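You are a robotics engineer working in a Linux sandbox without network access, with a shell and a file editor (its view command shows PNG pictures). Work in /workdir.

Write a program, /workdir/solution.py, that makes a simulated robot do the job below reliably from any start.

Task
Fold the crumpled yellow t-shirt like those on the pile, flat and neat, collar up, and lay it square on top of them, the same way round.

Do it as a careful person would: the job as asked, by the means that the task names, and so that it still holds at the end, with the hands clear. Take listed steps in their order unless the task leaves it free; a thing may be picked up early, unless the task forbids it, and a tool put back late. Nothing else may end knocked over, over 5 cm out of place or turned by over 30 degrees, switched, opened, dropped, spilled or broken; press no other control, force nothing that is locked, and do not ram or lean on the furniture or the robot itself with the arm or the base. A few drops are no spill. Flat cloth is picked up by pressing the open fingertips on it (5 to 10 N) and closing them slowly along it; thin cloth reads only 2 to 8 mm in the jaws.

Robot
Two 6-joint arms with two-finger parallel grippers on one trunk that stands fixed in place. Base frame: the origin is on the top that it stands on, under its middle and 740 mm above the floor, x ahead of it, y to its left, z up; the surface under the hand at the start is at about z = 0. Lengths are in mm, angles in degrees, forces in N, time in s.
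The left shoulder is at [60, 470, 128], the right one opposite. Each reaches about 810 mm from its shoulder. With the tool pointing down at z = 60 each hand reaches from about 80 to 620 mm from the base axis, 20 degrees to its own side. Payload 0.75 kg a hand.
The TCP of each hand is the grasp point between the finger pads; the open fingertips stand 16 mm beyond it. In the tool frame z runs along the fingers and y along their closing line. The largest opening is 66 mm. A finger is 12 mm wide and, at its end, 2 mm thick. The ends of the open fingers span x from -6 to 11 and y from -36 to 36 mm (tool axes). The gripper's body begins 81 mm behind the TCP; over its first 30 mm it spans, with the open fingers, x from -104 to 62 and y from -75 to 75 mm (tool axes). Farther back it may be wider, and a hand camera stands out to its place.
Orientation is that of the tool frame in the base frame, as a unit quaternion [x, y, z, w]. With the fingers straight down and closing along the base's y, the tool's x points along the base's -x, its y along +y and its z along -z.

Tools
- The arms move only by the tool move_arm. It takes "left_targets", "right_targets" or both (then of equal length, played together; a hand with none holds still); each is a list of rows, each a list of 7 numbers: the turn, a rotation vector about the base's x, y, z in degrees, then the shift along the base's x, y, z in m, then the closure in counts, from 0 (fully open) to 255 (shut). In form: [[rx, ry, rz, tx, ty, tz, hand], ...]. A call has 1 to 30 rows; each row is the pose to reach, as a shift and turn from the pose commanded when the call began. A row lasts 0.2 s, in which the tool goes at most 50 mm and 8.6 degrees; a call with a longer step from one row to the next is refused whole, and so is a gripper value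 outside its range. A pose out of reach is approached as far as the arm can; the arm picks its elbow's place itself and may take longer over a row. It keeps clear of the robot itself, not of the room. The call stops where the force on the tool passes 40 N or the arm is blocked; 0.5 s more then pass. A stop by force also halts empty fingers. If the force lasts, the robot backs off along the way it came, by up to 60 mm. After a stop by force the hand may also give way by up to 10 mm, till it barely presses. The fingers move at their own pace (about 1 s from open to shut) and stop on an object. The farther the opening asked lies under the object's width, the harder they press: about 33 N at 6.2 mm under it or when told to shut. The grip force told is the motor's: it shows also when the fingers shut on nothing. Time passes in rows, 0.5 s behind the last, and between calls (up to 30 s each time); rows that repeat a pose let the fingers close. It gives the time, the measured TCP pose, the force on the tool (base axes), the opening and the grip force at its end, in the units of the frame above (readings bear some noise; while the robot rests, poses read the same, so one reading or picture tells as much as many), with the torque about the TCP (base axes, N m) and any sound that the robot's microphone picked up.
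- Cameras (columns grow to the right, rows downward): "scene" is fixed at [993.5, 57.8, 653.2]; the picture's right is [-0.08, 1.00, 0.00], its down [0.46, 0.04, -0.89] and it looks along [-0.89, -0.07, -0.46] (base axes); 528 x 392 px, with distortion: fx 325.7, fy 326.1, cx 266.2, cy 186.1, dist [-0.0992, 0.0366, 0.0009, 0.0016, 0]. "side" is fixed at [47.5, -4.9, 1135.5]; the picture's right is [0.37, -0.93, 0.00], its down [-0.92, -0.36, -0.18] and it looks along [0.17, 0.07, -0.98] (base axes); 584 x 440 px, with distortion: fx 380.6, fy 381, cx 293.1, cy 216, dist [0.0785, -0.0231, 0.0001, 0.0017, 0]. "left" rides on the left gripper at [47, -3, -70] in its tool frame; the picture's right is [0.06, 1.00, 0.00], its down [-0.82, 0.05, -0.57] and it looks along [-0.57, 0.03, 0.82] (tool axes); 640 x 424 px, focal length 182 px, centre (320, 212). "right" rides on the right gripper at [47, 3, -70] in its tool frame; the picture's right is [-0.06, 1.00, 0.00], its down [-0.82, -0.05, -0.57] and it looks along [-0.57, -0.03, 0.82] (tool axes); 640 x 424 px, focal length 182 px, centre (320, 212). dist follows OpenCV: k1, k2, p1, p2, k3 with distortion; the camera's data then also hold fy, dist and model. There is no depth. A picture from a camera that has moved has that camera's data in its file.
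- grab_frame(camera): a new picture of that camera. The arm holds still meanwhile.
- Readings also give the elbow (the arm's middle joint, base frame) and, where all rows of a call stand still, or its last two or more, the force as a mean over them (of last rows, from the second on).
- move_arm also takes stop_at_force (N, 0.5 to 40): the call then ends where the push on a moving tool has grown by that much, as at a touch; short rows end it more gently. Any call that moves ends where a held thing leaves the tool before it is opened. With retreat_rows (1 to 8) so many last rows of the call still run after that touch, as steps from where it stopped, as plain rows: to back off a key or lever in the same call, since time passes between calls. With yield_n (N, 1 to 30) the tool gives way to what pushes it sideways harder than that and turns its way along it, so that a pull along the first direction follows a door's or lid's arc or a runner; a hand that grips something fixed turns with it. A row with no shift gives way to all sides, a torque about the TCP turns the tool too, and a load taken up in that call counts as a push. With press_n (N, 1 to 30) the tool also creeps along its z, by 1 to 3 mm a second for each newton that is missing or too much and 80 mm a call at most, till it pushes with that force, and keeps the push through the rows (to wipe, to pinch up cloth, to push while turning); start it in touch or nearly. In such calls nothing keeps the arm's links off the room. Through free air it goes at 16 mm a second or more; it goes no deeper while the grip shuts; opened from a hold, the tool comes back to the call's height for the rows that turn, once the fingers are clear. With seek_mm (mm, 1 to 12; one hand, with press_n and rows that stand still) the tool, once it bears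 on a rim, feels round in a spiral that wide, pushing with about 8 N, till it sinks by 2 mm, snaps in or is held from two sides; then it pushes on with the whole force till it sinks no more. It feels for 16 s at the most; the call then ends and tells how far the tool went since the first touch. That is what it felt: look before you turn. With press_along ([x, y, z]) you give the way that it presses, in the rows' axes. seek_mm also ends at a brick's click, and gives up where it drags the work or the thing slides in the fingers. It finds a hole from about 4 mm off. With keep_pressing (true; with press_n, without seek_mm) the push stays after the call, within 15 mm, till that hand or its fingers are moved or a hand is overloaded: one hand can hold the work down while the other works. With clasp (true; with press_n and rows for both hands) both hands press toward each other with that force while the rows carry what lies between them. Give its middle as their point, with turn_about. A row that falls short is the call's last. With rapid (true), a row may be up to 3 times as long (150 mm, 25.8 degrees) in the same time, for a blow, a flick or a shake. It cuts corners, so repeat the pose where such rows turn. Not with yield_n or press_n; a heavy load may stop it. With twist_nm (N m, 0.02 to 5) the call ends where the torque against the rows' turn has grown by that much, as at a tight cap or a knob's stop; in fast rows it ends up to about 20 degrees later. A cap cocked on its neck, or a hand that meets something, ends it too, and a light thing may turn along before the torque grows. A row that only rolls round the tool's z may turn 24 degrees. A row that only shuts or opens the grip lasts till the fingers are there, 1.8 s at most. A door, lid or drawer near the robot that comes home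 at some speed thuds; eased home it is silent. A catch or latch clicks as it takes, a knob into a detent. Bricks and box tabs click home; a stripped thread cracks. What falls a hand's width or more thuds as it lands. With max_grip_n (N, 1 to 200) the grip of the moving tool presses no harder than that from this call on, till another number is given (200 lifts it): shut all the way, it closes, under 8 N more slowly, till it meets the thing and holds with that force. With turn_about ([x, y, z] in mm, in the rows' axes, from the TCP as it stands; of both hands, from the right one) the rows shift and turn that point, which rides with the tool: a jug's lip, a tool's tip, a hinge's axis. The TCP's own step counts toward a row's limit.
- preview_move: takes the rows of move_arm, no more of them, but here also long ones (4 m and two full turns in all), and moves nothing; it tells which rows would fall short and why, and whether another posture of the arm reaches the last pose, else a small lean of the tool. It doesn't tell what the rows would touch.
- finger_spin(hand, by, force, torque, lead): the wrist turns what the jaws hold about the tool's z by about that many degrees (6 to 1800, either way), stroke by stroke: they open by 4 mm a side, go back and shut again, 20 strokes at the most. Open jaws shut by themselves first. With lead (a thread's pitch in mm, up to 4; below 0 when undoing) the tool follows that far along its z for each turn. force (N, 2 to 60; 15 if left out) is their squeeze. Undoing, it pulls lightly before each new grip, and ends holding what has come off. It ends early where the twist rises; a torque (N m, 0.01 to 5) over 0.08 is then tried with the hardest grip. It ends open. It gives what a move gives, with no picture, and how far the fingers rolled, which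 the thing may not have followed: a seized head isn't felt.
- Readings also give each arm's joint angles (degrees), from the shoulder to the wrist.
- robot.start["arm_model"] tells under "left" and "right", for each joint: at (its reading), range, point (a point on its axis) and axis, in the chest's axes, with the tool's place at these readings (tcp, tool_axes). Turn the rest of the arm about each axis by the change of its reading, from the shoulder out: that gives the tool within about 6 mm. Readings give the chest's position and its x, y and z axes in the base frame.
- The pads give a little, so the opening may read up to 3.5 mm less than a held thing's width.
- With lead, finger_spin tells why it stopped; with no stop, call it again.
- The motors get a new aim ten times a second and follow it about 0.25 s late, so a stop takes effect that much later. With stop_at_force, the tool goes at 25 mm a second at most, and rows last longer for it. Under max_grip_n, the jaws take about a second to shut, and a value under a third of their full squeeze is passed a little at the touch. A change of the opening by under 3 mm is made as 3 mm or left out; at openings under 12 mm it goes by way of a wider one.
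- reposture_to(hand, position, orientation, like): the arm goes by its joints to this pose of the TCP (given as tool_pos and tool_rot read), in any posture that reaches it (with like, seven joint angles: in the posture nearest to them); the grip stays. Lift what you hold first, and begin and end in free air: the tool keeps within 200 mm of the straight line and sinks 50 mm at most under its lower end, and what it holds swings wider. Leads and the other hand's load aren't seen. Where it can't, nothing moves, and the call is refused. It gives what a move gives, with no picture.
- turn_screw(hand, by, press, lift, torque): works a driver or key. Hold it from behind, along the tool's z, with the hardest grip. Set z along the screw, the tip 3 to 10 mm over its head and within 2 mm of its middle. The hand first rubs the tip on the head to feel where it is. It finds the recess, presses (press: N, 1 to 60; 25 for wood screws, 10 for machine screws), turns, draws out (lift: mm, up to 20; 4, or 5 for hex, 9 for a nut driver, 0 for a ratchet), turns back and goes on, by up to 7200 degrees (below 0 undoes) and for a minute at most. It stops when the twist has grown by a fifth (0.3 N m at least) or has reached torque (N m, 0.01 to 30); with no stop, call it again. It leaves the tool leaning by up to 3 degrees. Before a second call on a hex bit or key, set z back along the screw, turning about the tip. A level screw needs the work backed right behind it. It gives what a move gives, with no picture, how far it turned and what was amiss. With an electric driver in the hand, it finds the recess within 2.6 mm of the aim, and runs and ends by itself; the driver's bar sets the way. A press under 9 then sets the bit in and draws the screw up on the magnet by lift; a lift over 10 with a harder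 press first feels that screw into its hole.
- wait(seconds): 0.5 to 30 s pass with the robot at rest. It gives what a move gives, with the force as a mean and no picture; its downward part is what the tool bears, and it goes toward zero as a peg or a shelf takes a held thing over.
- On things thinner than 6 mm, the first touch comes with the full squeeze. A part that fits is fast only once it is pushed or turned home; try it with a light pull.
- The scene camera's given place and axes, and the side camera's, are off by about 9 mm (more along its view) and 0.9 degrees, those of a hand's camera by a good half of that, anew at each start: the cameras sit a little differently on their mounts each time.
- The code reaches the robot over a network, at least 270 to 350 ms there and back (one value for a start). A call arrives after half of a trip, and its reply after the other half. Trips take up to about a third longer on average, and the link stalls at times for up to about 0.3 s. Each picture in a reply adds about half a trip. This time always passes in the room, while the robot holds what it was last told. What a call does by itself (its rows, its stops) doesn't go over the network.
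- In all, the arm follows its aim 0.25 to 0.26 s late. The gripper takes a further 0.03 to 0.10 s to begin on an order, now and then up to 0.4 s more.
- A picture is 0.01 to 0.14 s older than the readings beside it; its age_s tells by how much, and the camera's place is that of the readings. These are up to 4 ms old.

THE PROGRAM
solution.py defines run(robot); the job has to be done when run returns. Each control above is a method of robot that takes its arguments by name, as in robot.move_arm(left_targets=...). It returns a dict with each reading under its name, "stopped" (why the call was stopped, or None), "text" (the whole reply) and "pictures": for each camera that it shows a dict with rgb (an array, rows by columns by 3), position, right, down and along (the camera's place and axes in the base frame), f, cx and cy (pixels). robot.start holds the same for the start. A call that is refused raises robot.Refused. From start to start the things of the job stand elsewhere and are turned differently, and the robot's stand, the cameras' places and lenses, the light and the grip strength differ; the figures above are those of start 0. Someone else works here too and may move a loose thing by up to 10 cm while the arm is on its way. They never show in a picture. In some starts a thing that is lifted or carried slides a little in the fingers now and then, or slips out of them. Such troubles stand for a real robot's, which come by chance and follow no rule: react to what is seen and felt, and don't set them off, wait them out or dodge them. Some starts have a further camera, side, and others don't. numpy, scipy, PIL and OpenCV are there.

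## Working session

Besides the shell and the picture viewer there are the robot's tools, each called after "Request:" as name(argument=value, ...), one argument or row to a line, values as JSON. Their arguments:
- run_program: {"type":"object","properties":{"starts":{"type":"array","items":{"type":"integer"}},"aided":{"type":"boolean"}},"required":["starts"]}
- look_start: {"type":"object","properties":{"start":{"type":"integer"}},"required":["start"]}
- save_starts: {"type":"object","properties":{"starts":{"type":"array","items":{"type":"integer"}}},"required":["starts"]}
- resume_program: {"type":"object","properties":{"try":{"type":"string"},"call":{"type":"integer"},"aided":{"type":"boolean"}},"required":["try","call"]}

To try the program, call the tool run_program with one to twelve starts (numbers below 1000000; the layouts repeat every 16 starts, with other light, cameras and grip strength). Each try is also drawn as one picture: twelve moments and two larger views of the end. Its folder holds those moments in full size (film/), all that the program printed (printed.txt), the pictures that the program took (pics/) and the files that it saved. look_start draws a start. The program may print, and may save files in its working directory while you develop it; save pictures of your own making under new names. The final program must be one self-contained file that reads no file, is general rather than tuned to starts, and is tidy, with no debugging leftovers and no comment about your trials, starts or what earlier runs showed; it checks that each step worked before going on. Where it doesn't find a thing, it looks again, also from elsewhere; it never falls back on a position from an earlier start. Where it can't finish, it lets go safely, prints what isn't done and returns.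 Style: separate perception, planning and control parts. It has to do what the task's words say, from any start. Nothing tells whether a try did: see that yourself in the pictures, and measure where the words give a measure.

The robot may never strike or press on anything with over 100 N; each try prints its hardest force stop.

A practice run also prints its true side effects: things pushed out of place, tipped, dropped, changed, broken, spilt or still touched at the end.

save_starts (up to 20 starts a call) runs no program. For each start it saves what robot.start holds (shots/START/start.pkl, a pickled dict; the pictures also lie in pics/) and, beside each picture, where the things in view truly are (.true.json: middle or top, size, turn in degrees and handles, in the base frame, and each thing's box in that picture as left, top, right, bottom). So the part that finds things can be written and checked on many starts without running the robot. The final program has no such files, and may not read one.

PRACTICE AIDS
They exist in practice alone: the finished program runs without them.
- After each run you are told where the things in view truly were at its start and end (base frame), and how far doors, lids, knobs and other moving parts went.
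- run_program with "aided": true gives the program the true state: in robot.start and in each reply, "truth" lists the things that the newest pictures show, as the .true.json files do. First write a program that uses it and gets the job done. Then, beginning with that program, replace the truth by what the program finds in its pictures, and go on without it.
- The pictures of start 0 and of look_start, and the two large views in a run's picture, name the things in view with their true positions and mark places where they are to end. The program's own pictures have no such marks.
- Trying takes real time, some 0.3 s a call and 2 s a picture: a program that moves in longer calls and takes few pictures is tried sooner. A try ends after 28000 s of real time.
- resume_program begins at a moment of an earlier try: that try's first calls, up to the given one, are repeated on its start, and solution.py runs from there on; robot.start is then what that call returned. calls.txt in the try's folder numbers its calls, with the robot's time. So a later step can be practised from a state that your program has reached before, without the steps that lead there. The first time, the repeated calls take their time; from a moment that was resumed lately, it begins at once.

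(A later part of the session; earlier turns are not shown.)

```bash
cd /workdir; cat src/a_head.py src/b_see.py src/c_shape.py
```

```text
"""Folds the crumpled yellow t-shirt and lays it on the pile of folded ones.

The shirt is hung from a corner, opened out between the two hands and draped flat by its hem. Its
sides are tucked under, and the strip is lifted at its middle and laid, doubled, on the pile.
Every stage is checked in a picture, and a shirt that comes out badly is spread and folded anew.

Lengths are in mm and angles in degrees, in the robot's base frame.
"""

from collections import namedtuple
from contextlib import suppress
from functools import partial
from itertools import permutations, zip_longest

import cv2
import numpy as np
from scipy import ndimage
from scipy.optimize import least_squares
from scipy.spatial.distance import cdist
from scipy.spatial.transform import Rotation

LEFT, RIGHT = "left", "right"
HANDS = (LEFT, RIGHT)
SIDE = {LEFT: 1, RIGHT: -1}


class Setback(Exception):
    """A step did not go as planned."""


def unit(degrees):
    return np.array([np.cos(np.radians(degrees)), np.sin(np.radians(degrees))])


def heading(vector):
    return float(np.degrees(np.arctan2(vector[1], vector[0])))


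def wrap(degrees, period=360):
    return (degrees + period / 2) % period - period / 2


def length(vectors):
    return np.linalg.norm(vectors, axis=-1)


class Frame:
    """A place on the table: v runs along the heading axis, u to the left of it."""

    def __init__(self, origin, axis):
        self.origin, self.axis = np.asarray(origin, float), axis
        self.basis = np.array([unit(axis + 90), unit(axis)])

    def at(self, u, v):
        return self.origin + np.stack(np.broadcast_arrays(u, v), axis=-1) @ self.basis

    def local(self, points):
        return (points - self.origin) @ self.basis.T

    def side(self, hand):
        """Sign of u on a hand's side."""
        return np.sign(self.basis[0, 1]) * SIDE[hand]


# ======================================================================================
# Perception: the table as seen from above
# ======================================================================================

CELL = 2.0
GRID_ORIGIN, GRID_SHAPE = np.array([-100.0, -620.0]), (380, 650)
GRID = GRID_ORIGIN + CELL * np.stack(np.indices(GRID_SHAPE), axis=-1)
BASE_PLATES, PLATE_RADIUS = np.array([[60.0, 470], [60.0, -470]]), 103.0


def disc(radius):
    cells = int(round(radius / CELL))
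    return (np.hypot(*np.ogrid[-cells:cells + 1, -cells:cells + 1]) <= cells + 0.3).astype(np.uint8)


def grown(mask, radius):
    return cv2.dilate(mask.astype(np.uint8), disc(radius)) > 0


def shrunk(mask, radius):
    return cv2.erode(mask.astype(np.uint8), disc(radius)) > 0


def area(mask):
    return mask.sum() * CELL ** 2


def distances(mask):
    """How far each cell is from a mask."""
    return CELL * ndimage.distance_transform_edt(~mask)


def largest(mask):
    labels, _ = ndimage.label(mask)
    return labels == 1 + np.argmax(np.bincount(labels.ravel(), minlength=2)[1:])


def filled(points):
    """Mask of the cells inside the convex hull of some points."""
    mask = np.zeros(GRID_SHAPE, np.uint8)
    if len(points):
        cells = np.round((np.asarray(points) - GRID_ORIGIN) / CELL).astype(np.int32)
        cv2.fillConvexPoly(mask, cv2.convexHull(cells[:, ::-1].copy()), 1)
    return mask > 0


def sample(image, points):
    """Values of a top view at points of the table."""
    cells = (np.asarray(points)[..., :2] - GRID_ORIGIN) / CELL
    return ndimage.map_coordinates(image, np.moveaxis(cells, -1, 0), output=float, order=1, mode="nearest")


def outline(mask):
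    """Evenly spaced points round a mask."""
    contours, _ = cv2.findContours(mask.astype(np.uint8), cv2.RETR_EXTERNAL, cv2.CHAIN_APPROX_NONE)
    points = GRID_ORIGIN + CELL * max(contours, key=len)[:, 0, ::-1]
    points = ndimage.gaussian_filter1d(points, 1.0, axis=0, mode="wrap")
    closed = np.r_[points, points[:1]]
    along = np.r_[0, np.cumsum(length(np.diff(closed, axis=0)))]
    return np.transpose([np.interp(np.arange(0, along[-1], CELL), along, column) for column in closed.T])


class Photo:
    """A picture, with a correction (turn, shift) of its camera's stated mounting."""

    def __init__(self, picture):
        self.data = picture
        self.correction = np.zeros(6)

    def position(self):
        return np.asarray(self.data["position"]) + self.correction[3:]

    def project(self, points, correction):
        data = self.data
        axes = Rotation.from_rotvec(correction[:3], degrees=True).apply([data["right"], data["down"], data["along"]])
        seen = (points - np.asarray(data["position"]) - correction[3:]) @ axes.T
        x, y = np.moveaxis(seen[..., :2] / np.maximum(seen[..., 2:], 1.0), -1, 0)
        k1, k2, p1, p2, k3 = data.get("dist", np.zeros(5))
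        r2 = np.minimum(x * x + y * y, 1.5)
        gain = 1 + r2 * (k1 + r2 * (k2 + r2 * k3))
        x, y = x * gain + 2 * p1 * x * y + p2 * (r2 + 2 * x * x), y * gain + p1 * (r2 + 2 * y * y) + 2 * p2 * x * y
        return np.stack([data["cx"] + data["f"] * x, data["cy"] + data.get("fy", data["f"]) * y], axis=-1)

    def laid_out(self, height):
        """The picture laid out on a level plane; black where the camera does not look."""
        pixels = self.project(np.dstack([GRID, np.full(GRID_SHAPE, height)]), self.correction).astype(np.float32)
        return cv2.remap(self.data["rgb"], pixels[..., 0], pixels[..., 1], cv2.INTER_LINEAR).astype(np.float32)

    def calibrate(self):
        """Corrects a fixed camera's mounting until the arms' octagonal base plates appear where they are."""
        marks = np.array([[*centre + (50, -50 * np.sign(centre[1])), 4.0] for centre in BASE_PLATES])
        for reach, step in ((40, 2.0), (5, 0.5)):
            brightness = self.laid_out(4.0).mean(axis=2)
            shifts = [plate_shift(brightness, centre, reach, step) for centre in BASE_PLATES]
            found = [index for index, shift in enumerate(shifts) if shift is not None]
            if not found:
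                return
            pixels = self.project(np.array([marks[index] + (*shifts[index], 0) for index in found]), self.correction)
            self.correction = least_squares(
                lambda trial: np.r_[3 * (self.project(marks[found], trial) - pixels).ravel(),
                                    trial / (0.55, 0.55, 0.55, 5, 5, 9)], self.correction).x


def plate_shift(brightness, centre, reach, step):
    """How far from its place a dark base plate appears, or None if too little of it shows."""
    sides = np.array([unit(-np.sign(centre[1]) * angle) for angle in (0, 45, 90, 135)])
    normals = np.repeat(sides, 12, axis=0)
    offsets = np.tile(np.linspace(-33, 33, 12), len(sides))[:, None]
    edge = centre + PLATE_RADIUS * normals + offsets * (normals[:, ::-1] * (1, -1))
    span = np.arange(-reach, reach + step, step)
    shifts = np.stack(np.meshgrid(span, span), axis=-1).reshape(-1, 1, 2)
    outer, inner = (sample(brightness, edge + shifts + gap * normals) for gap in (2.5, -2.5))
    contrast = np.clip((outer - inner) / (outer + inner + 1), -0.1, 0.6) * (inner > 12)
    best = np.argmax(contrast.sum(axis=1))
    clear_sides = (contrast[best].reshape(len(sides), -1) > 0.1).sum(axis=1) >= 4
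    return shifts[best, 0] if clear_sides.sum() >= 2 else None


class TopView:
    """Colours of a photo laid out at a height, measured against the table's so that the light does not matter."""

    TABLE_MIDDLE = filled([(180, -140), (610, -140), (610, 520), (180, 520)])

    def __init__(self, photo, height):
        self.rgb = photo.laid_out(height)
        self.seen = shrunk(self.rgb.sum(axis=2) > 0, 4)
        logs = np.log(cv2.GaussianBlur(self.rgb, (0, 0), 0.7) + 4)
        features = np.dstack([logs[..., 0] - logs[..., 1], logs[..., 2] - logs[..., 1], logs[..., 1]])
        table = features[self.seen & self.TABLE_MIDDLE]
        if not len(table):
            raise Setback("the table is not in view")
        table = table[(table[:, 1] > np.percentile(table[:, 1], 75) - 0.3)
                      & (table[:, 2] > np.percentile(table[:, 2], 75) - 0.6)]
        red, blue, self.light = np.moveaxis(features - np.median(table, axis=0), -1, 0)
        seed = self.seen & (blue < -0.5) & (red < -0.26 * blue) & (red > -0.15)
        self.yellow = self.seen & grown(shrunk(seed, 2), 6) & (blue < -0.33) & (red < 0.06 - 0.3 * blue)
        self.wood = self.seen & (np.abs(red) < 0.08) & (np.abs(blue) < 0.13)
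        self.red = self.seen & (red > 0.3) & (red > -0.7 * blue)
        self.blue = self.seen & (red < -0.22) & (blue > 0.05) & (self.light > -0.5)
        self.green = self.seen & (red < -0.08) & (blue < 0.02) & (self.light < -0.25)
        self.dark = self.seen & (self.light < -0.4) & (blue > 0.0) & (red < 0.1) & ~self.blue

    def fabric(self, colour):
        """The plain fabric of the largest shirt of a colour."""
        return getattr(self, colour) & largest(grown(shrunk(getattr(self, colour), 2), 12))

    def garment(self, colour):
        """That shirt with its print."""
        fabric = self.fabric(colour)
        cool = shrunk(self.blue | self.green, 2) & filled(GRID[fabric])
        printed = grown(cool | shrunk(self.red, 2) & grown(cool, 50), 10) & shrunk(filled(GRID[fabric]), 2)
        return largest(ndimage.binary_fill_holes(shrunk(grown(fabric | printed, 2), 2)))


class Room:
    """What the hands must keep off: the wall behind the table and the things that stand on the table."""

    WALL_HEIGHT, THING_HEIGHT = 240.0, 100.0

    def __init__(self, view=None):
        self.obstacles = []
        if view is None:
            return
        x = GRID[..., 0]
        table = filled(GRID[largest(shrunk(view.wood & (view.light > -0.7), 6))])
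        shades = np.median(view.light[:, table.any(axis=0)], axis=1)
        wall = x[np.argmin(np.gradient(shades) * (x[:, 0] > x[table].max() - 50)), 0]
        things = table & ~view.wood & ~view.dark & ~grown(view.garment("yellow"), 14) & ~grown(view.garment("red"), 30)
        things = grown(shrunk(things & (x > PLATE_RADIUS + BASE_PLATES[0, 0]), 16), 16)
        self.obstacles = [(distances(mask), height)
                          for mask, height in ((x > wall, self.WALL_HEIGHT), (things, self.THING_HEIGHT)) if mask.any()]

    def distance(self, points):
        """How far points are from the nearest obstacle."""
        nearest = np.full(points.shape[:-1], np.inf)
        for aside, height in self.obstacles:
            nearest = np.minimum(nearest, np.hypot(sample(aside, points), np.maximum(points[..., 2] - height, 0)))
        return nearest


# ======================================================================================
# Perception: shirts
# ======================================================================================

# The shirt's pattern: u runs across from its middle line, v along from its hem.
HALF_WIDTH, SHIRT_LENGTH, COLLAR_PEAK = 156.0, 424.0, 50.0


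def neckline(u):
    """How far the pattern's top edge lies beyond the collar's two peaks."""
    return np.where(np.abs(u) < COLLAR_PEAK, 12 * ((u / COLLAR_PEAK) ** 2 - 1), -0.55 * (np.abs(u) - COLLAR_PEAK))


class Spot:
    """A place on the cloth's edge, the heading into the cloth, and the share of a disc round it that is cloth."""

    def __init__(self, place, inward, share=0.5):
        self.place, self.inward, self.share = np.asarray(place, float), inward, share

    def inset(self, depth):
        return self.place + depth * unit(self.inward)


class Shirt:
    """A shirt's shape in a top view."""

    CORNER_RADIUS = 32

    def __init__(self, view, colour):
        self.view, self.mask = view, view.garment(colour)
        if area(self.mask) < 8000:
            raise Setback(f"the {colour} shirt is not in view")
        self.points, self.border = GRID[self.mask], outline(self.mask)

    def corner_at(self, place):
        near = self.points[length(self.points - place) < self.CORNER_RADIUS]
        return Spot(place, heading(near.mean(axis=0) - place), len(near) / disc(self.CORNER_RADIUS).sum())

    def corners(self):
        """The tips of the outline."""
        kernel = disc(self.CORNER_RADIUS).astype(np.float32)
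        share = sample(cv2.filter2D(self.mask.astype(np.float32), -1, kernel / kernel.sum()), self.border)
        tips = (share == ndimage.minimum_filter1d(share, 31, mode="wrap")) & (share < max(0.42, share.min() + 0.02))
        return [self.corner_at(place) for place in self.border[tips]]

    def corners_off_collar(self):
        """The tips without the collar's peaks, between which the outline dips as the neckline does."""
        corners, outside = self.corners(), distances(self.mask)
        peaks = [first for first, second in permutations(corners, 2)
                 if abs(length(first.place - second.place) - 2 * COLLAR_PEAK) < 14
                 and 4 < sample(outside, [(first.place + second.place) / 2])[0] < 16]
        return [corner for corner in corners if corner not in peaks]

    def cut(self, frame, axis, where):
        local = frame.local(self.points)
        line = local[np.abs(local[:, 1 - axis] - where) <= 4, axis]
        if len(line) < 6:
            raise Setback("the shirt is not where it was laid")
        return np.percentile(line, [0.5, 99.5]) + (-1, 1)

    def sides(self, frame, v):
        """Least and greatest u of the cloth at a v."""
        return self.cut(frame, 0, v)

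    def ends(self, frame, u):
        """Least and greatest v of the cloth at a u."""
        return self.cut(frame, 1, u)

    def squared(self, frame, first, last):
        """The frame set along the middle of the cloth's sides over a stretch of v, and on its near end."""
        places = np.linspace(first, last, 12)
        for _ in range(2):
            slope, offset = np.polyfit(places, [self.sides(frame, v).mean() for v in places], 1)
            frame = Frame(frame.at(offset, 0), frame.axis + np.degrees(np.arctan(slope)))
        return Frame(frame.at(0, np.median([self.ends(frame, u)[0] for u in range(-45, 46, 15)])), frame.axis)

    def collar_heading(self):
        """Heading from the print's blue band past its green mountain to the collar; None if they do not show."""
        band = largest(shrunk(self.view.blue & self.mask, 2))
        if area(band) < 300:
            return None
        points, mountain = GRID[band], self.view.green & self.mask & grown(band, 40)
        across = np.linalg.eigh(np.cov(points.T))[1][:, 0]
        ahead = GRID[mountain if mountain.any() else self.mask].mean(axis=0) - points.mean(axis=0)
        return heading(across * np.sign(across @ ahead))

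    def shows_print(self):
        return area(shrunk((self.view.red | self.view.blue | self.view.green) & shrunk(self.mask, 6), 2)) > 600

    def neck(self, frame, side=0):
        """Where the neckline fits the cloth's far end: midway between the collar's peaks, or the peak on one side."""
        border, places = frame.local(self.border), np.arange(-170.0, 171, 2)
        border = border[border[:, 1] > border[:, 1].max() - 110]
        far = np.array([border[np.abs(border[:, 0] - u) < 1.5, 1].max(initial=-999) for u in places])
        fits = []
        for middle in places[np.abs(places) < 50]:
            near = np.abs(places - middle - 54 * side) <= (44 if side else 72)
            u = places[near] - middle
            for slope in np.linspace(-0.3, 0.3, 21):
                rest = far[near] - neckline(u) - slope * (u - side * COLLAR_PEAK)
                level = np.median(rest)
                fits.append((np.minimum(np.abs(rest - level), 8).mean(), middle + side * COLLAR_PEAK, level))
        misfit, u, v = min(fits)
        if misfit > 3.4:
            raise Setback("the collar does not show at the shirt's far end")
        return np.array([u, v])

    def is_hem(self, first, second):
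        """Whether the edge between two points, the first on the left, is straight and has a row of stitches."""
        half = length(first - second) / 2
        frame = Frame((first + second) / 2, heading(first - second) - 90)
        across, depths = np.linspace(30 - half, half - 30, 40), np.arange(-30.0, 70)
        across = across[sample(grown(self.view.dark, 8).astype(np.float32), frame.at(across, 5)) < 0.5]
        cloth = sample(self.mask.astype(np.float32), frame.at(across[:, None], depths)) > 0.5
        if len(across) < 20 or cloth[:, 50:].mean() < 0.95 or cloth[:, :10].mean() > 0.05:
            return False
        edge = depths[np.argmax(cloth, axis=1)]
        smooth = np.polyval(np.polyfit(across, edge, 2), across)
        shades = sample(self.view.light, frame.at(across[:, None], smooth[:, None] + np.arange(4, 31)))
        shades = np.median(shades, axis=0)
        stitches = max(min(shades[:row - 2].max(), shades[row + 5:].max()) - shades[row] for row in range(5, 13))
        return np.percentile(np.abs(edge - smooth), 95) < 3.5 and stitches > 0.02

    def hem(self):
        """The two corners of the hem, or None."""
        pairs = [(first, second) for first, second in permutations(self.corners(), 2)
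                 if 278 < length(first.place - second.place) < 335 and self.is_hem(first.place, second.place)]
        return min(pairs, key=lambda pair: pair[0].share + pair[1].share, default=None)

    def far_corners(self, frame):
        local = frame.local(self.points)
        far = local[:, 1] > local[:, 1].max() - 110
        return [self.corner_at(self.points[far][np.argmax(local[far] @ (side, 1))]) for side in (-1, 1)]

    def rolled_hem(self, frame):
        """The far corners of a shirt draped from the frame's origin, if it ends straight and body-wide; or None."""
        if frame.local(self.points)[:, 1].max() < 265:
            return None
        sides = np.array([self.sides(frame, v) for v in (150, 200, 250)])
        if np.abs(np.ptp(sides, axis=1) - 2 * HALF_WIDTH + 12).max() > 36:
            return None
        ends = [self.ends(frame, sides.mean() + u)[1] for u in (-100, 0, 100)]
        return self.far_corners(frame) if min(ends) > 265 and np.ptp(ends) < 55 else None


class Packet:
    """A folded shirt on the pile: its frame lies in its middle and points to its collar."""

    def __init__(self, shirt, top):
        self.shirt, self.top = shirt, top
        axis = shirt.collar_heading()
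        if axis is None:
            raise Setback("the print does not show on top of the pile")
        frame = Frame(shirt.points.mean(axis=0), axis)
        reach = 0.3 * np.ptp(frame.local(shirt.points)[:, 1])
        frame = shirt.squared(frame, -reach, reach)
        low, high = np.percentile(frame.local(shirt.points), [0.2, 99.8], axis=0)
        self.frame, self.size = Frame(frame.at(*(low + high) / 2), frame.axis), high - low + CELL

    def covers(self, place, margin):
        return bool(np.all(np.abs(self.frame.local(place)) < self.size / 2 + margin))


def top_of_pile(overview, closeup, colour):
    """The packet of a colour, from a fixed camera that shows some of it and a hand's camera right above it.

    The hand's camera is turned, and the packet raised, until the fabric's edges agree in both pictures."""
    far, near = TopView(overview, 0.0), TopView(closeup, 0.0).fabric(colour)
    edge = far.fabric(colour)
    edge = GRID[grown(edge, 2) & ~shrunk(edge, 2) & shrunk(far.seen, 8)]
    if area(near) < 8000 or not len(edge):
        raise Setback(f"the {colour} shirt does not show on the pile")
    outside = cv2.GaussianBlur(distances(near) - distances(~near), (0, 0), 1)
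    eye, lens = overview.position(), closeup.position()

    def misfit(guess):
        points = eye + (np.c_[edge, np.zeros(len(edge))] - eye) * (1 - guess[3] / eye[2])
        rays = Rotation.from_rotvec(guess[:3], degrees=True).inv().apply(points - lens)
        return np.r_[sample(outside, lens - rays * lens[2] / rays[:, 2:]), guess[:3]]

    fit = least_squares(misfit, np.zeros(4), x_scale=(1, 1, 1, 10))
    fit = least_squares(misfit, fit.x, x_scale=(1, 1, 1, 10), loss="soft_l1", f_scale=2)
    if np.median(np.abs(fit.fun)) > 4:
        raise Setback(f"the two pictures of the {colour} shirt do not agree")
    closeup.correction[:3] = fit.x[:3]
    # The outline lies about half a folded shirt's thickness under the top.
    return Packet(Shirt(TopView(closeup, fit.x[3] + 4), colour), top=fit.x[3] + 14)


class Eyes:
    """Takes the pictures. A fixed camera is calibrated by its first one."""

    def __init__(self, robot):
        self.robot = robot
        self.fixed = [name for name in ("side", "scene") if name in robot.start["pictures"]]
        self.corrections = {}

    def photo(self, name):
        photo = Photo(self.robot.grab_frame(camera=name)["pictures"][name])
        if name in self.corrections:
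            photo.correction = self.corrections[name]
        elif name in self.fixed:
            photo.calibrate()
            self.corrections[name] = photo.correction
        return photo

    def search(self, colour, height):
        """The first photo that shows a shirt of a colour, and the shirt in it."""
        for name in (*self.fixed, *HANDS):
            try:
                photo = self.photo(name)
                return photo, Shirt(TopView(photo, height), colour)
            except Setback:
                continue
        raise Setback(f"no camera shows the {colour} shirt")

    def shirt(self, height=4.0):
        return self.search("yellow", height)[1]
```

```bash
cd /workdir; cat src/d_arm.py src/e_plan.py
```

```text
# ======================================================================================
# Planning: how the arms can stand
# ======================================================================================
# A hand's state is (x, y, z, yaw, lean x, lean y, opening): the place of its fingertips, the
# heading across which they close, and how far and which way they are swung out of the vertical.

PLACE, YAW, LEAN, OPENING = slice(0, 3), 3, slice(4, 6), 6
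SHOULDER = {LEFT: np.array([60.0, 470, 128]), RIGHT: np.array([60.0, -470, 128])}
UPPER_ARM, FOREARM, WRIST_TO_TCP, WRIST_REACH = 306.0, 300.0, 200.0, 594.0
TIP, OPEN, POST_RADIUS = 16.0, 66.0, 18.0
# Balls (x, y, z, radius) that cover a gripper, in its tool frame.
HAND_BALLS = np.array([[0, 0, -12, 22], [0, 0, -55, 36], [0, 42, -100, 38], [0, -42, -100, 38],
                       [-68, 0, -95, 40], [30, 0, -95, 36], [0, 0, -150, 42], [0, 0, -200, 45.0]])
BALL_RADII = np.r_[HAND_BALLS[:, 3], [38.0] * 6]
MARGIN = 20.0
LEAN_CHANGES = np.array([(x, y) for x in range(-90, 91, 5) for y in range(-90, 91, 5) if np.hypot(x, y) <= 90])


def bearing(hand, point):
    """Heading from a hand's shoulder to a point."""
    return heading(np.asarray(point)[:2] - SHOULDER[hand][:2])


def tip_offset(axes, opening):
    """From the TCP to the middle of the fingertips, at the height of their lowest edge."""
    offset = TIP * axes[..., 2] + 2.5 * axes[..., 0]
    offset[..., 2] -= 8.5 * np.abs(axes[..., 2, 0]) + opening / 2 * np.abs(axes[..., 2, 1])
    return offset


class Stances:
    """Poses of one arm for a number of hand states."""

    def __init__(self, hand, states):
        self.states = states = np.atleast_2d(states)
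        swing = Rotation.from_rotvec(np.c_[states[:, 5], -states[:, 4], np.zeros(len(states))], degrees=True)
        self.rotation = swing * Rotation.from_euler("ZY", np.c_[states[:, YAW], [180] * len(states)], degrees=True)
        axes = self.rotation.as_matrix()
        fingers = axes[..., 2]
        self.tcp = states[:, PLACE] - tip_offset(axes, states[:, OPENING])
        wrist = self.tcp - WRIST_TO_TCP * fingers - SHOULDER[hand]
        span, out = length(wrist), length(wrist[:, :2])
        stoop = np.arctan2(out, wrist[:, 2]) - np.arccos(
            np.clip((UPPER_ARM ** 2 + span ** 2 - FOREARM ** 2) / (2 * UPPER_ARM * span), -1, 1))
        ahead = wrist[:, :2] / out[:, None]
        elbow = UPPER_ARM * np.c_[ahead * np.sin(stoop)[:, None], np.cos(stoop)]
        forearm = (wrist - elbow) / FOREARM
        under = np.c_[ahead * forearm[:, 2:], -(ahead * forearm[:, :2]).sum(1)]
        along, down, aside = ((fingers * axis).sum(1) for axis in (forearm, under, np.cross(forearm, under)))
        self.reachable = ((span <= WRIST_REACH) & (out > 90) & (stoop < np.radians(78))
                          & (along > np.cos(np.radians(118))) & (down + 0.5 * np.abs(aside) > 0.08))
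        gripper = self.tcp[:, None] + np.einsum("nij,bj->nbi", axes, HAND_BALLS[:, :3])
        self.balls = np.concatenate([gripper, SHOULDER[hand] + np.linspace(elbow, wrist, 6, False, axis=1)], axis=1)

    def clear(self, room):
        """Which of them keep off the table and the room, and in front of the camera post."""
        from_post = np.hypot(np.maximum(self.balls[..., 0], 0), self.balls[..., 1])
        return (((from_post - BALL_RADII).min(1) > POST_RADIUS + MARGIN)
                & ((room.distance(self.balls) - BALL_RADII).min(1) > MARGIN)
                & ((self.balls[:, 1:, 2] - BALL_RADII[1:]).min(1) > 6))


def gaps(first, second):
    """Least gap between two arms, for each pairing of their sets of balls."""
    distances = cdist(first.reshape(-1, 3), second.reshape(-1, 3)).reshape(*first.shape[:2], *second.shape[:2])
    return (distances - BALL_RADII[:, None, None] - BALL_RADII).min(axis=(1, 3))


def cheapest(offers, resting, room):
    """Of the offered {hand: (states, costs)}, the cheapest that the arms can take together."""
    balls = {hand: Stances(hand, state).balls for hand, state in resting.items()}
    costs, states = {hand: np.zeros(1) for hand in resting}, {}
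    for hand, (offered, cost) in offers.items():
        stances = Stances(hand, offered)
        good = np.nonzero(stances.reachable & stances.clear(room))[0]
        if not len(good):
            raise Setback(f"the {hand} hand cannot reach {np.round(offered[0, PLACE])}")
        good = good[np.argsort(cost[good])]
        balls[hand], costs[hand], states[hand] = stances.balls[good], cost[good], offered[good]
    for count in (1, 40, 200):
        total = costs[LEFT][:count, None] + costs[RIGHT][:count]
        total[gaps(balls[LEFT][:count], balls[RIGHT][:count]) < MARGIN] = np.inf
        if np.isfinite(total.min()):
            best = dict(zip(HANDS, np.unravel_index(np.argmin(total), total.shape)))
            return {hand: states[hand][best[hand]] for hand in offers}
    raise Setback("the hands would get in each other's way")


def leaning(wanted, before, resting, room):
    """The wanted states, leaned as far as reach and clearance demand."""
    offers = {}
    for hand, state in wanted.items():
        states = np.tile(state, (len(LEAN_CHANGES), 1))
        states[:, LEAN] += LEAN_CHANGES
        offers[hand] = states, length(LEAN_CHANGES) ** 2 + 3 * length(states[:, LEAN] - before[hand][LEAN])
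    return cheapest(offers, resting, room)


def pinch_offers(hand, point, closing, opening, strictness, tilt):
    """States in which both fingertips touch down at a point, near a closing heading and a tilt, with their costs."""
    ahead = bearing(hand, point)
    yaws, tilts = (grid.ravel() for grid in np.meshgrid(closing - 90 + np.arange(0, 360, 5), np.arange(-28, 53, 4)))
    yaws = ahead + wrap(yaws - ahead)
    states = np.c_[np.tile(point, (len(yaws), 1)), yaws, tilts[:, None] * unit(yaws).T, [opening] * len(yaws)]
    costs = strictness * wrap(yaws + 90 - closing, 180) ** 2 + (tilts - tilt) ** 2 + 0.12 * (yaws - ahead) ** 2
    within = np.abs(yaws - ahead) <= 120
    return states[within], costs[within]


# ======================================================================================
# Planning: where to take the shirt and how to move it
# ======================================================================================

class Goal:
    """A waypoint of one hand's fingertips; what is left out stays as it is."""

    def __init__(self, place=(None,) * 3, yaw=None, lean=(None,) * 2, opening=None, rows=1):
        self.values = [*place, yaw, *lean, opening]
        self.rows = rows

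    def after(self, state, trim):
        """The state at this waypoint; the trim is added to the place that it gives."""
        return np.array([old if new is None else new + extra
                         for old, new, extra in zip_longest(state, self.values, trim, fillvalue=0)], float)


# A pinch: how far inside the edge, how wide, how far under the surface it aims, the least thickness that
# it should catch, how much its direction matters, how much farther in it is tried the next time, and
# how far each hand is best tilted.
Pinch = namedtuple("Pinch", "inset opening depth least strictness creep tilts", defaults=[{LEFT: 0, RIGHT: 0}])
HEAP_PINCH = Pinch(inset=8, opening=30, depth=3, least=0.7, strictness=1.0, creep=10)
CORNER_PINCH = Pinch(inset=12, opening=34, depth=3, least=0.7, strictness=0.6, creep=10)
PILE_PINCH = Pinch(inset=30, opening=30, depth=-8, least=0.7, strictness=0.3, creep=8)
HEM_PINCH = Pinch(inset=0, opening=34, depth=5, least=0.7, strictness=0.2, creep=6)
FOLD_PINCH = Pinch(inset=20, opening=44, depth=5, least=2.6, strictness=2.0, creep=0)
CREASE_PINCH = Pinch(inset=33, opening=66, depth=6, least=5.2, strictness=20.0, creep=0, tilts={LEFT: 48, RIGHT: 16})

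# A drape: the hands end on the frame's origin, coming from so far along it, with so much cloth hanging.
Drape = namedtuple("Drape", "frame travel hang landing")
OPENING_DRAPE = Drape(Frame((495, 115), 180), travel=337, hang=338, landing=14)

PARK = {LEFT: (300, 540, 220), RIGHT: (300, -540, 220)}
TABLE_MIDDLE = np.array([320.0, 100])
STRETCH, TUCK_LEAN, FLARE, TAPER, ROLL_IN = 18.0, 25.0, 10.0, 3.0, 7.0
LANDING = ((255, 188), (215, 180), (60, 54), (45, 42), (26, 20))


def flat_drape(pile):
    """The drape that lays the shirt out for folding: beside the pile, its collar away from the robot."""
    bed = Frame((106, np.clip(pile.shirt.points[:, 1].max() + HALF_WIDTH + 35, 20, 110)), 13)
    return Drape(bed, travel=432, hang=410, landing=8)


def lookout_path(place):
    """To where the right hand's camera looks down on a place."""
    return [Goal((place[0] + 15, place[1], 340), 0, (-15, 0), OPEN)]


def corners_to_hang_by(shirt, turn_over):
    """Sharp corners on the left come first; those on the right turn the shirt over."""
    if turn_over:
        return sorted(shirt.corners(), key=lambda corner: corner.place[1])
    return sorted(shirt.corners(), key=lambda corner: corner.share + 0.0012 * length(corner.place - SHOULDER[LEFT][:2]))


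def corners_to_open_by(shirt, hold):
    """The corners far from where the shirt hung. That on the collar's side comes first, for it is the other sleeve."""
    collar = shirt.collar_heading()
    pull = np.zeros(2) if collar is None else 0.6 * unit(collar)
    corners = [corner for corner in shirt.corners() if length(corner.place - hold) > 400]
    return sorted(corners, key=lambda corner: -length(corner.place - hold) - corner.place @ pull)


def corners_to_change_to(shirt, holds):
    """(hand, corner) for the corners that hung low; sharp ones far from the other hand's hold come first."""
    merits = {}
    for corner in shirt.corners_off_collar():
        depth = OPENING_DRAPE.frame.local(corner.place)[1]
        for hand, other in permutations(HANDS) if depth > 130 else ():
            merits[hand, corner] = length(corner.place - holds[other]) + 0.3 * depth - 500 * corner.share
    return sorted(merits, key=merits.get, reverse=True)


def hem_spots(hem):
    """Where each hand takes the hem."""
    left, right = sorted(hem, key=lambda corner: -corner.place[1])
    inward = heading(left.place - right.place) - 90
    inward += 180 * (unit(inward) @ (unit(left.inward) + unit(right.inward)) < 0)
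    return {LEFT: Spot(left.inset(16), inward), RIGHT: Spot(right.inset(16), inward)}


def hanging_paths(start):
    """The left hand lets the shirt hang free, then lays it in a line across the table."""
    top = np.array([370, -10, 570])
    rise = [Goal(start + (0, 0, 20)), Goal((*(0.6 * start + 0.4 * top)[:2], 280), bearing(LEFT, start), (0, 0)),
            Goal(top, bearing(LEFT, top))]
    return rise, [Goal((370, -15, 510)), Goal((350, 260, 280), -45), Goal((335, 480, 80)), Goal((330, 540, 25))]


def draping_paths(drape, states, span, yaws=None):
    """Both hands raise the cloth between them, then lower it while they move away from where it lands."""
    frame, top = drape.frame, drape.hang + 55
    left, right = states[LEFT][:2], states[RIGHT][:2]
    turn = wrap(frame.axis + 90 - heading(left - right), 180)
    halfway = Frame(((left + right) / 2 + frame.at(0, drape.travel)) / 2, frame.axis - turn / 2)
    rise, fall = {}, {}
    for hand in HANDS:
        u = frame.side(hand) * span / 2
        yaw = yaws[hand] if yaws else 0.8 * bearing(hand, frame.at(u, drape.travel / 2))
        rise[hand] = [Goal((*halfway.at(0.96 * u, 0), 0.68 * top), (yaw + states[hand][YAW]) / 2, (0, 0)),
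                      Goal((*frame.at(u, drape.travel), top), yaw)]
        fall[hand] = [Goal((*frame.at(u, share * drape.travel), height))
                      for share, height in ((1, drape.hang + 15), (0.8, 0.9 * drape.hang), (0.12, 60), (0, drape.landing))]
    return rise, fall


def flat_frame(shirt, bed):
    """The frame of a shirt that lies flat: from the middle of its hem to that of its collar."""
    frame = shirt.squared(bed, 30, 120)
    hem, neck = frame.at(shirt.sides(frame, 45).mean(), 0), bed.at(*shirt.neck(bed))
    if length(neck - hem) < SHIRT_LENGTH - 50 or abs(np.ptp(shirt.sides(frame, 100)) - 2 * HALF_WIDTH) > 35:
        raise Setback("the shirt does not lie flat")
    return Frame(hem, heading(neck - hem))


def fold_line(shirt, frame, side, half_width, first):
    """For tucking one side under: the spots that the hands take, where they end, and the way to the middle."""
    far, near = np.sort(side * shirt.sides(frame, 45))
    beyond = HALF_WIDTH if first else half_width + ROLL_IN - TAPER + 3
    half_width += ROLL_IN * first
    at_hem = side * ((near - HALF_WIDTH) + (far + beyond)) / 2 + side * (half_width - TAPER)
    at_shoulder = shirt.neck(frame, side)[0] + side * (half_width - COLLAR_PEAK)
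    hem = frame.at(at_hem, shirt.ends(frame, at_hem)[0])
    shoulder = frame.at(at_shoulder, shirt.ends(frame, at_shoulder)[1])
    start = 0 if first else shirt.ends(frame, -50 * side)[0]
    if not first:
        at_shoulder = side * max(side * at_shoulder, np.min(side * shirt.sides(frame, 340)) + 2 * half_width + ROLL_IN)
    line = Frame(frame.at(at_hem, start), heading(frame.at(at_shoulder, SHIRT_LENGTH) - frame.at(at_hem, 0)))
    reach = SHIRT_LENGTH + neckline(half_width) + STRETCH
    spots = {RIGHT: Spot(hem, line.axis), LEFT: Spot(shoulder, line.axis + 180)}
    ends = {RIGHT: line.at(0, FOLD_PINCH.inset), LEFT: line.at(0, reach - FOLD_PINCH.inset)}
    return spots, ends, -side * line.basis[0]


def tucking_paths(ends, inward, states):
    """The fold line is lifted until the flap hangs, then brought back low, so that the flap is left underneath."""
    lift, lay = {}, {}
    for hand, end in ends.items():
        lift[hand] = [Goal((*end + inset * inward, height)) for inset, height in ((25, 55), (100, 125), (185, 165))]
        lay[hand] = [Goal((*end + inset * inward, height), lean=states[hand][LEAN] + share * TUCK_LEAN * inward)
                     for inset, height, share in ((190, 118, 0), (135, 108, 0), (95, 44, 0.5), (36, 38, 1), (0, 8, 1))]
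    return lift, lay


def strip_faults(shirt, frame, pile):
    """What is amiss with the shirt once both sides are tucked under."""
    neck = shirt.neck(frame)
    sides = np.array([shirt.sides(frame, v) for v in np.linspace(25, neck[1] - 50, 12)])
    return [fault for fault, found in (
        ("the strip is not as wide as it should be", abs(np.median(np.ptp(sides, axis=1)) + FLARE - pile.size[0]) > 22),
        ("the strip's sides are not straight", np.abs(sides - np.median(sides, axis=0)).max() > 16),
        ("the collar is not in the strip's middle", abs(neck[0]) > 18)) if found]


def crease_spots(shirt, frame, pile):
    """Where the hands take the strip, so that the part with the collar is as long as the pile."""
    v = shirt.neck(frame)[1] - pile.size[1] - 7
    right, left = shirt.sides(frame, v)
    return {LEFT: Spot(frame.at(left, v), frame.axis - 90), RIGHT: Spot(frame.at(right, v), frame.axis + 90)}


def stacking_paths(frame, states, pile):
    """The strip is lifted until it hangs double, and laid on the pile from the collar's end on.

    The opening fingers then brush down the ridge that they held."""
    lift, lay, settle, brush = {}, {}, {}, {}
    span, crease = length(states[LEFT][:2] - states[RIGHT][:2]) + 4, -pile.size[1] / 2
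    turn = wrap(pile.frame.axis - frame.axis)
    for hand in HANDS:
        above = [(*pile.frame.at(SIDE[hand] * span / 2, crease + v), pile.top + height)
                 for v, height in (*LANDING, (-8, 26), (-8, 80))]
        lean = length(states[hand][LEAN]) * unit(heading(states[hand][LEAN]) + turn)
        lift[hand] = [Goal((None, None, 240)), Goal(above[0], states[hand][YAW] + turn, lean)]
        lay[hand], settle[hand] = [Goal(place) for place in above[1:3]], [Goal(place) for place in above[3:5]]
        brush[hand] = [Goal(opening=30), Goal(above[5], rows=3), Goal(above[6])]
    return lift, lay, settle, brush


def packet_faults(packet, pile):
    """What is amiss with the folded shirt on the pile."""
    shirt, frame = packet.shirt, packet.frame
    bounds = np.percentile(pile.frame.local(shirt.points), [0.2, 99.8], axis=0)
    return [fault for fault, found in (
        ("the shirt is not the pile's size", np.abs(packet.size - pile.size - 6).max() > 23),
        ("the shirt's edges are off the pile's", np.abs(np.abs(bounds) - pile.size / 2 - 3).max() > 22),
        ("the shirt lies askew", abs(wrap(frame.axis - pile.frame.axis)) > 8),
        ("the shirt is not square", area(shirt.mask) < 0.85 * np.prod(packet.size)),
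        ("the collar is not in the middle", abs(shirt.neck(frame)[0]) > 18)) if found]


def lowering_paths(places):
    """Whatever hangs from the hands is carried to the middle of the table and lowered there."""
    shift = TABLE_MIDDLE - np.mean(list(places.values()), axis=0)[:2]
    return {hand: [Goal((None, None, max(place[2], 420))), Goal((*place[:2] + shift, None)), Goal((None, None, 50))]
            for hand, place in places.items()}
```

```bash
cd /workdir; cat src/f_ctl.py src/g_job.py; cat dev/spy.py
```

```text
# ======================================================================================
# Control: the hands
# ======================================================================================

ROW_SHIFT, ROW_TURN, MAX_ROWS = 49.0, 8.4, 30


def rows_along(route, pace, least):
    """Evenly timed rows along a route of {hand: state}, none longer than the pace allows."""
    states = {hand: np.array([stop[hand] for stop in route]) for hand in route[0]}
    effort = np.zeros(len(route) - 1)
    for hand in states:
        stances = Stances(hand, states[hand])
        turns = np.degrees((stances.rotation[1:] * stances.rotation[:-1].inv()).magnitude())
        effort = np.max([effort, length(np.diff(stances.tcp, axis=0)) / ROW_SHIFT, turns / ROW_TURN], axis=0)
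    effort = np.r_[0, np.cumsum(effort / pace + 1e-6)]
    count = max(least, int(np.ceil(1.02 * effort[-1])))
    return [{hand: np.array([np.interp(done, effort, column) for column in states[hand].T]) for hand in states}
            for done in np.linspace(0, effort[-1], count + 1)[1:]]


class Hands:
    """Moves the two hands along fingertip paths.

    It keeps each hand's wanted state and its commanded one, which leans as far as the arm needs."""

    def __init__(self, robot):
        self.robot, self.reply, self.room = robot, robot.start, Room()
        self.wanted, self.state = {}, {}
        for hand in HANDS:
            self.adopt_reading(hand, 0.0 if self.reply[f"{hand}_finger_force"] > 5 else min(OPEN, self.width(hand)))

    def width(self, hand):
        return self.reply[f"{hand}_gripper_width"]

    def holds(self, hand):
        return self.state[hand][OPENING] == 0 and self.width(hand) > 0.7

    def place(self, hand):
        """Where the fingertips were told to be."""
        return self.state[hand][PLACE].copy()

    def span(self):
        return length(self.place(LEFT)[:2] - self.place(RIGHT)[:2])

    def lag(self, hand):
        """How far the hand stands off its command."""
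        return np.array(self.reply[f"{hand}_tool_pos"]) - Stances(hand, self.state[hand]).tcp[0]

    def others(self, hands):
        return {hand: self.state[hand] for hand in HANDS if hand not in hands}

    def adopt_reading(self, hand, opening):
        position = np.array(self.reply[f"{hand}_tool_pos"])
        axes = Rotation.from_quat(self.reply[f"{hand}_tool_rot"]).as_matrix()
        lean = heading([-axes[2, 2], length(axes[:2, 2])]) * unit(heading(axes[:, 2]))
        closing = Rotation.from_rotvec([-lean[1], lean[0], 0], degrees=True).apply(axes[:, 1])
        ahead = bearing(hand, position)
        yaw = ahead + wrap(heading(closing) - 90 - ahead)
        self.wanted[hand] = self.state[hand] = np.r_[position + tip_offset(axes, opening), yaw, lean, opening]

    def move(self, paths, pace=1.0, trimmed=False):
        """Plays {hand: [Goal, ...]} together; raises Setback if a hand is stopped or falls short.

        A trimmed move aims off by as much as the hands now stand off their commands."""
        trims = {hand: -0.8 * trimmed * np.clip(self.lag(hand), -15, 15) for hand in paths}
        rows, wanted = self.plan(paths, pace, trims)
        for first in range(0, len(rows), MAX_ROWS):
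            self.play(rows[first:first + MAX_ROWS], rapid=pace > 1)
        self.wanted.update(wanted)

    def carry(self, paths, pace=1.0, trimmed=False):
        """A move at whose end its hands must still hold the shirt."""
        self.move(paths, pace, trimmed)
        for hand in paths:
            if not self.holds(hand):
                raise Setback(f"the shirt slipped from the {hand} hand")

    def plan(self, paths, pace, trims):
        """Rows of {hand: state}, and the states wanted at the end."""
        wanted, now = ({hand: states[hand] for hand in paths} for states in (self.wanted, self.state))
        rows = []
        for goals in zip_longest(*paths.values(), fillvalue=Goal()):
            ends = {hand: goal.after(wanted[hand], trims[hand]) for hand, goal in zip(paths, goals)}
            parts = 1 + int(max(length(ends[hand][PLACE] - wanted[hand][PLACE]) for hand in paths) / 60)
            route = [now]
            for share in np.arange(1, parts + 1) / parts:
                between = {hand: wanted[hand] + share * (ends[hand] - wanted[hand]) for hand in paths}
                route.append(leaning(between, route[-1], self.others(paths), self.room))
            rows += rows_along(route, pace, max(goal.rows for goal in goals))
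            wanted, now = ends, route[-1]
        return rows, wanted

    def play(self, rows, rapid):
        arguments = {"rapid": True} if rapid else {}
        for hand in rows[0]:
            start, stances = Stances(hand, self.state[hand]), Stances(hand, [row[hand] for row in rows])
            arguments[f"{hand}_targets"] = np.c_[
                (stances.rotation * start.rotation[0].inv()).as_rotvec(degrees=True), (stances.tcp - start.tcp) / 1000,
                np.clip(255 * (1 - stances.states[:, OPENING] / OPEN), 0, 255)].tolist()
        try:
            self.reply = self.robot.move_arm(**arguments)
        except self.robot.Refused as refusal:
            raise Setback(f"a move was refused: {refusal}")
        self.state.update(rows[-1])
        self.wanted.update(rows[-1])
        astray = [hand for hand in rows[0] if length(self.lag(hand)) > 45]
        if self.reply["stopped"] or astray:
            for hand in rows[0]:
                self.adopt_reading(hand, self.state[hand][OPENING])
            raise Setback(self.reply["stopped"] or f"the {astray[0]} hand fell short")

    def pinch_states(self, spots, pinch, floor):
        return cheapest({hand: pinch_offers(hand, np.r_[spot.inset(pinch.inset), floor + 25], spot.inward + 90,
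                                            pinch.opening, pinch.strictness, pinch.tilts[hand])
                         for hand, spot in spots.items()}, self.others(spots), self.room)

    def reaches(self, hand, spot, pinch, floor=0.0):
        try:
            return bool(self.pinch_states({hand: spot}, pinch, floor))
        except Setback:
            return False

    def pinch(self, spots, pinch, floor=0.0):
        """Presses the open fingertips on the cloth and closes them; tries again, firmer, where they catch too little."""
        for attempt in range(3):
            states = self.pinch_states(spots, pinch, floor)
            approach = {}
            for hand, state in states.items():
                if attempt:
                    approach[hand] = [Goal(opening=pinch.opening), Goal((*state[:2], floor + 26), state[YAW], state[LEAN])]
                else:
                    approach[hand] = [Goal((None, None, max(self.place(hand)[2], floor + 85))),
                                      Goal((*state[:2], floor + 85), state[YAW], state[LEAN], pinch.opening),
                                      Goal((None, None, floor + 22), rows=2)]
            self.move(approach, pace=2)
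            aims = {hand: state[:2] - 0.8 * np.clip(self.lag(hand)[:2], -8, 8) for hand, state in states.items()}
            self.move({hand: [Goal((*aim, floor - pinch.depth), rows=2), Goal(), Goal(opening=0), Goal((*aim, floor + 15))]
                       for hand, aim in aims.items()})
            spots = {hand: spot for hand, spot in spots.items()
                     if self.width(hand) <= pinch.least and not (attempt and self.holds(hand))}
            if not spots:
                return
            pinch = pinch._replace(inset=pinch.inset + pinch.creep, opening=min(OPEN, pinch.opening + 10),
                                   depth=pinch.depth + 4)
        raise Setback("the fingers did not catch the cloth")

    def release(self, hands=HANDS, opening=34):
        self.move({hand: [Goal(opening=opening), Goal(self.place(hand) + (0, 0, 55))] for hand in hands})

    def park(self, hands=HANDS):
        """Raises the hands, opens them and takes them out of the cameras' way."""
        paths = {}
        for hand in hands:
            place = self.place(hand)
            place[:2] += 0.15 * (PARK[hand][:2] - place[:2])
            paths[hand] = [Goal((*place[:2], max(place[2], 150))), Goal(PARK[hand], 0, (0, 0), OPEN)]
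        self.move(paths, pace=1.8)

    def put_down(self):
        """Lays down whatever the hands hold and clears the table of them, as far as they can be moved."""
        holding = {hand: self.place(hand) for hand in HANDS if self.holds(hand)}
        steps = [partial(self.park, [hand]) for hand in HANDS if hand not in holding]
        if holding:
            steps += [partial(self.move, lowering_paths(holding), 1.5), partial(self.release, holding)]
        shut = [hand for hand in HANDS if self.state[hand][OPENING] == 0 and hand not in holding]
        for step in [partial(self.release, shut)] * bool(shut) + steps + [self.park]:
            with suppress(Setback):
                step()


# ======================================================================================
# Control: the job
# ======================================================================================

STRICT_ATTEMPTS, LENIENT_ATTEMPTS = 4, 2


class Job:
    def __init__(self, robot):
        self.eyes, self.hands = Eyes(robot), Hands(robot)
        self.pile = None
        self.face_down = False

    def carry_out(self):
        """Folds and stacks the shirt, anew if it comes out badly; returns what is amiss in the end."""
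        self.hands.park()
        self.hands.room = Room(self.eyes.shirt().view)
        faults = []
        for attempt in range(STRICT_ATTEMPTS + LENIENT_ATTEMPTS):
            strict = attempt < STRICT_ATTEMPTS
            try:
                faults = self.fold_and_stack(strict)
                if not faults or not strict:
                    break
            except Setback as setback:
                faults = ["the shirt is not folded and stacked", str(setback)]
                self.hands.put_down()
        return faults

    def fold_and_stack(self, strict):
        self.pile = self.pile or self.view_pile("red")
        shirt, frame = self.spread()
        for side in (-1, 1):
            shirt = self.tuck(shirt, frame, side, first=side < 0)
        frame = shirt.squared(frame, 40, 370)
        faults = strip_faults(shirt, frame, self.pile)
        if faults and strict:
            raise Setback(faults[0])
        self.pile = self.view_pile("red")
        self.stack(shirt, frame)
        return packet_faults(self.view_pile("yellow"), self.pile)

    def view_pile(self, colour):
        """The packet on top of the pile, looked at from afar and from right above."""
        overview, shirt = self.eyes.search(colour, self.pile.top if self.pile else 0.0)
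        place = shirt.points.mean(axis=0)
        for tries_left in (1, 0):
            self.hands.move({RIGHT: lookout_path(place)}, pace=1.5)
            closeup = self.eyes.photo(RIGHT)
            self.hands.park([RIGHT])
            try:
                return top_of_pile(overview, closeup, colour)
            except Setback:
                if not tries_left:
                    raise
            overview, place = self.eyes.search(colour, 0.0)[0], place - (0, 40)

    def spread(self):
        """Brings the shirt flat and face up beside the pile; returns it with its frame."""
        drape, shirt = flat_drape(self.pile), self.eyes.shirt()
        hem = None if self.face_down else shirt.hem()
        for tries_left in (2, 1, 0):
            self.drape_by_hem(hem or self.open_out(shirt), drape)
            shirt = self.eyes.shirt()
            self.face_down = not shirt.shows_print()
            try:
                if self.face_down:
                    raise Setback("the shirt lies face down")
                return shirt, flat_frame(shirt, drape.frame)
            except Setback:
                if not tries_left:
                    raise
            hem = None if self.face_down else shirt.far_corners(Frame(drape.frame.origin, drape.frame.axis + 180))

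    def open_out(self, shirt):
        """Opens the shirt between the hands, changing corners until its hem shows; returns the hem's corners."""
        self.take_both_ends(shirt)
        for changes_left in (3, 2, 1, 0):
            self.drape(OPENING_DRAPE, min(self.hands.span() + 5, 480))
            shirt = self.eyes.shirt()
            hem = shirt.hem() or shirt.rolled_hem(OPENING_DRAPE.frame)
            if hem:
                self.hands.release()
                return hem
            changes = corners_to_change_to(shirt, {hand: self.hands.place(hand)[:2] for hand in HANDS})
            changes = [change for change in changes if self.hands.reaches(*change, CORNER_PINCH)]
            if not changes or not changes_left:
                raise Setback("the shirt's hem does not show")
            hand, corner = changes[0]
            self.hands.release([hand])
            self.hands.pinch({hand: corner}, CORNER_PINCH)

    def take_both_ends(self, shirt):
        """The left hand hangs the shirt and lays it in a line; the right one takes the end that hung lowest."""
        corners = corners_to_hang_by(shirt, self.face_down)
        for _ in range(3):
            if self.pile.covers(shirt.points.mean(axis=0), margin=30):
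                corners = corners_to_hang_by(self.eyes.shirt(self.pile.top + 20), False)
            if not self.take_corner(LEFT, corners):
                self.take_corner(RIGHT, corners)
                raise Setback("the shirt lay out of the left hand's reach")
            rise, fall = hanging_paths(self.hands.place(LEFT))
            self.hands.carry({LEFT: rise}, pace=1.6)
            self.hands.carry({LEFT: fall}, pace=1.2)
            shirt, hold = self.eyes.shirt(), self.hands.place(LEFT)[:2]
            for corner in corners_to_open_by(shirt, hold):
                if self.hands.reaches(RIGHT, corner, CORNER_PINCH):
                    self.hands.pinch({RIGHT: corner}, CORNER_PINCH)
                    return
            corners = sorted(shirt.corners(), key=lambda corner: -length(corner.place - hold))
            self.hands.release([LEFT])
        raise Setback("the shirt does not hang out to its length")

    def take_corner(self, hand, corners):
        """Pinches the first of the corners that the hand reaches, on the pile or clear of it; False if there is none."""
        for corner in corners:
            if self.pile.covers(corner.inset(PILE_PINCH.inset), margin=-8):
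                pinch, floor = PILE_PINCH, self.pile.top
            elif self.pile.covers(corner.inset(HEAP_PINCH.inset), margin=30):
                continue
            else:
                pinch, floor = HEAP_PINCH, 0.0
            if self.hands.reaches(hand, corner, pinch, floor):
                self.hands.pinch({hand: corner}, pinch, floor)
                return True
        return False

    def drape(self, drape, span, yaws=None):
        rise, fall = draping_paths(drape, self.hands.wanted, span, yaws)
        self.hands.carry(rise, pace=1.4)
        self.hands.carry(fall)

    def drape_by_hem(self, hem, drape):
        spots = hem_spots(hem)
        self.hands.pinch(spots, HEM_PINCH)
        turn = wrap(drape.frame.axis + 90 - heading(spots[LEFT].place - spots[RIGHT].place))
        self.drape(drape, self.hands.span() - 10, {hand: self.hands.wanted[hand][YAW] + turn for hand in HANDS})
        self.hands.release()
        self.hands.park()

    def tuck(self, shirt, frame, side, first):
        """Tucks one side of the shirt under it; returns the shirt as it lies then."""
        spots, ends, inward = fold_line(shirt, frame, side, (self.pile.size[0] - FLARE) / 2, first)
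        self.hands.pinch(spots, FOLD_PINCH)
        for paths in tucking_paths(ends, inward, self.hands.wanted):
            self.hands.carry(paths)
        self.hands.release(opening=26)
        self.hands.park()
        return self.eyes.shirt(7.0)

    def stack(self, shirt, frame):
        self.hands.pinch(crease_spots(shirt, frame, self.pile), CREASE_PINCH)
        lift, lay, settle, brush = stacking_paths(frame, self.hands.wanted, self.pile)
        self.hands.carry(lift)
        self.hands.carry(lay, trimmed=True)
        self.hands.carry(settle, trimmed=True)
        self.hands.move(brush, trimmed=True)
        self.hands.park()


def run(robot):
    job = Job(robot)
    try:
        faults = job.carry_out()
    except Exception as error:
        job.hands.put_down()
        faults = ["the shirt is not folded and stacked", str(error)]
    print("Not done: " + "; ".join(faults) if faults else "The shirt lies folded on the pile.")
"""Runs dev/sol.py with logging; variants are set by the caller."""
import sys; sys.path.insert(0, '/workdir/dev')
import sol, traceback
from sol import *
from wrap import *
R = [None]
def after(owner, name, tell):
    f = getattr(owner, name)
    def g(*a, **k):
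        try: r = f(*a, **k)
        except Setback as e: log('SETBACK in', name, ':', e); raise
        except Exception: log('ERROR in', name, traceback.format_exc()); raise
        tell(r, *a, **k); return r
    setattr(owner, name, g)
def looked(r, eyes, height=4.0):
    name = sys._getframe(2).f_code.co_name; draw(R[0], r.view.rgb, name, [], [c.place for c in r.corners()]); log('LOOK', name, 'area', int(area(r.mask)//100))
after(sol.Eyes, 'shirt', looked)
after(sol.Hands, 'pinch', lambda r, H, spots, p, floor=0: [log('PINCH', h, s.inset(p.inset), tuple(p), 'dev', round(wrap(H.state[h][YAW]-s.inward, 180)), 'lean', H.state[h][LEAN], 'held', H.width(h), 'at', H.place(h)+H.lag(h)) for h, s in spots.items()])
after(sol, 'flat_frame', lambda fr, s, bed: log('FLAT', fr.origin, round(fr.axis), 'W', s.sides(fr, 20), s.sides(fr, 100), 'neck', s.neck(fr), 'u', fr.local(s.points).min(0), fr.local(s.points).max(0)))
after(sol, 'fold_line', lambda r, s, fr, side, F, first: log('FOLD', side, round(F), 'spots', *[fr.local(r[0][h].place) for h in HANDS[::-1]], 'ends', *[fr.local(r[1][h]) for h in HANDS[::-1]]))
after(sol, 'strip_faults', lambda r, s, fr, pile: log('STRIP', fr.origin, round(fr.axis), *[s.sides(fr, v) for v in (25, 100, 200, 300, 370)], 'neck', s.neck(fr), r))
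after(sol, 'packet_faults', lambda r, p, pile: log('RESULT', pile.frame.local(p.frame.origin), round(p.frame.axis-pile.frame.axis), p.size, round(area(p.shirt.mask)/np.prod(p.size), 2), 'neck', p.shirt.neck(p.frame), 'rise', round(p.top-pile.top), r))
def piled(p, o, c, colour):
    log('PILE', colour, p.frame.origin, round(p.frame.axis, 1), p.size, round(p.top))
    if colour == 'yellow': draw(R[0], p.shirt.view.rgb, 'pile', [p.shirt.border])
after(sol, 'top_of_pile', piled)
after(sol.Job, 'fold_and_stack', lambda r, *a: log('ATTEMPT', r))
after(sol.Job, 'carry_out', lambda r, *a: log('END', r))
def before(owner, name, do):
    f = getattr(owner, name)
    def g(*a, **k): do(*a, **k); return f(*a, **k)
    setattr(owner, name, g)
def limit(seconds):
    def check(*a, **k):
        if R[0].t > seconds: raise RuntimeError('out of time')
    before(sol.Job, 'drape', check); before(sol.Job, 'take_both_ends', check)
def run(robot):
    R[0] = Logged(robot); sol.run(R[0])
```

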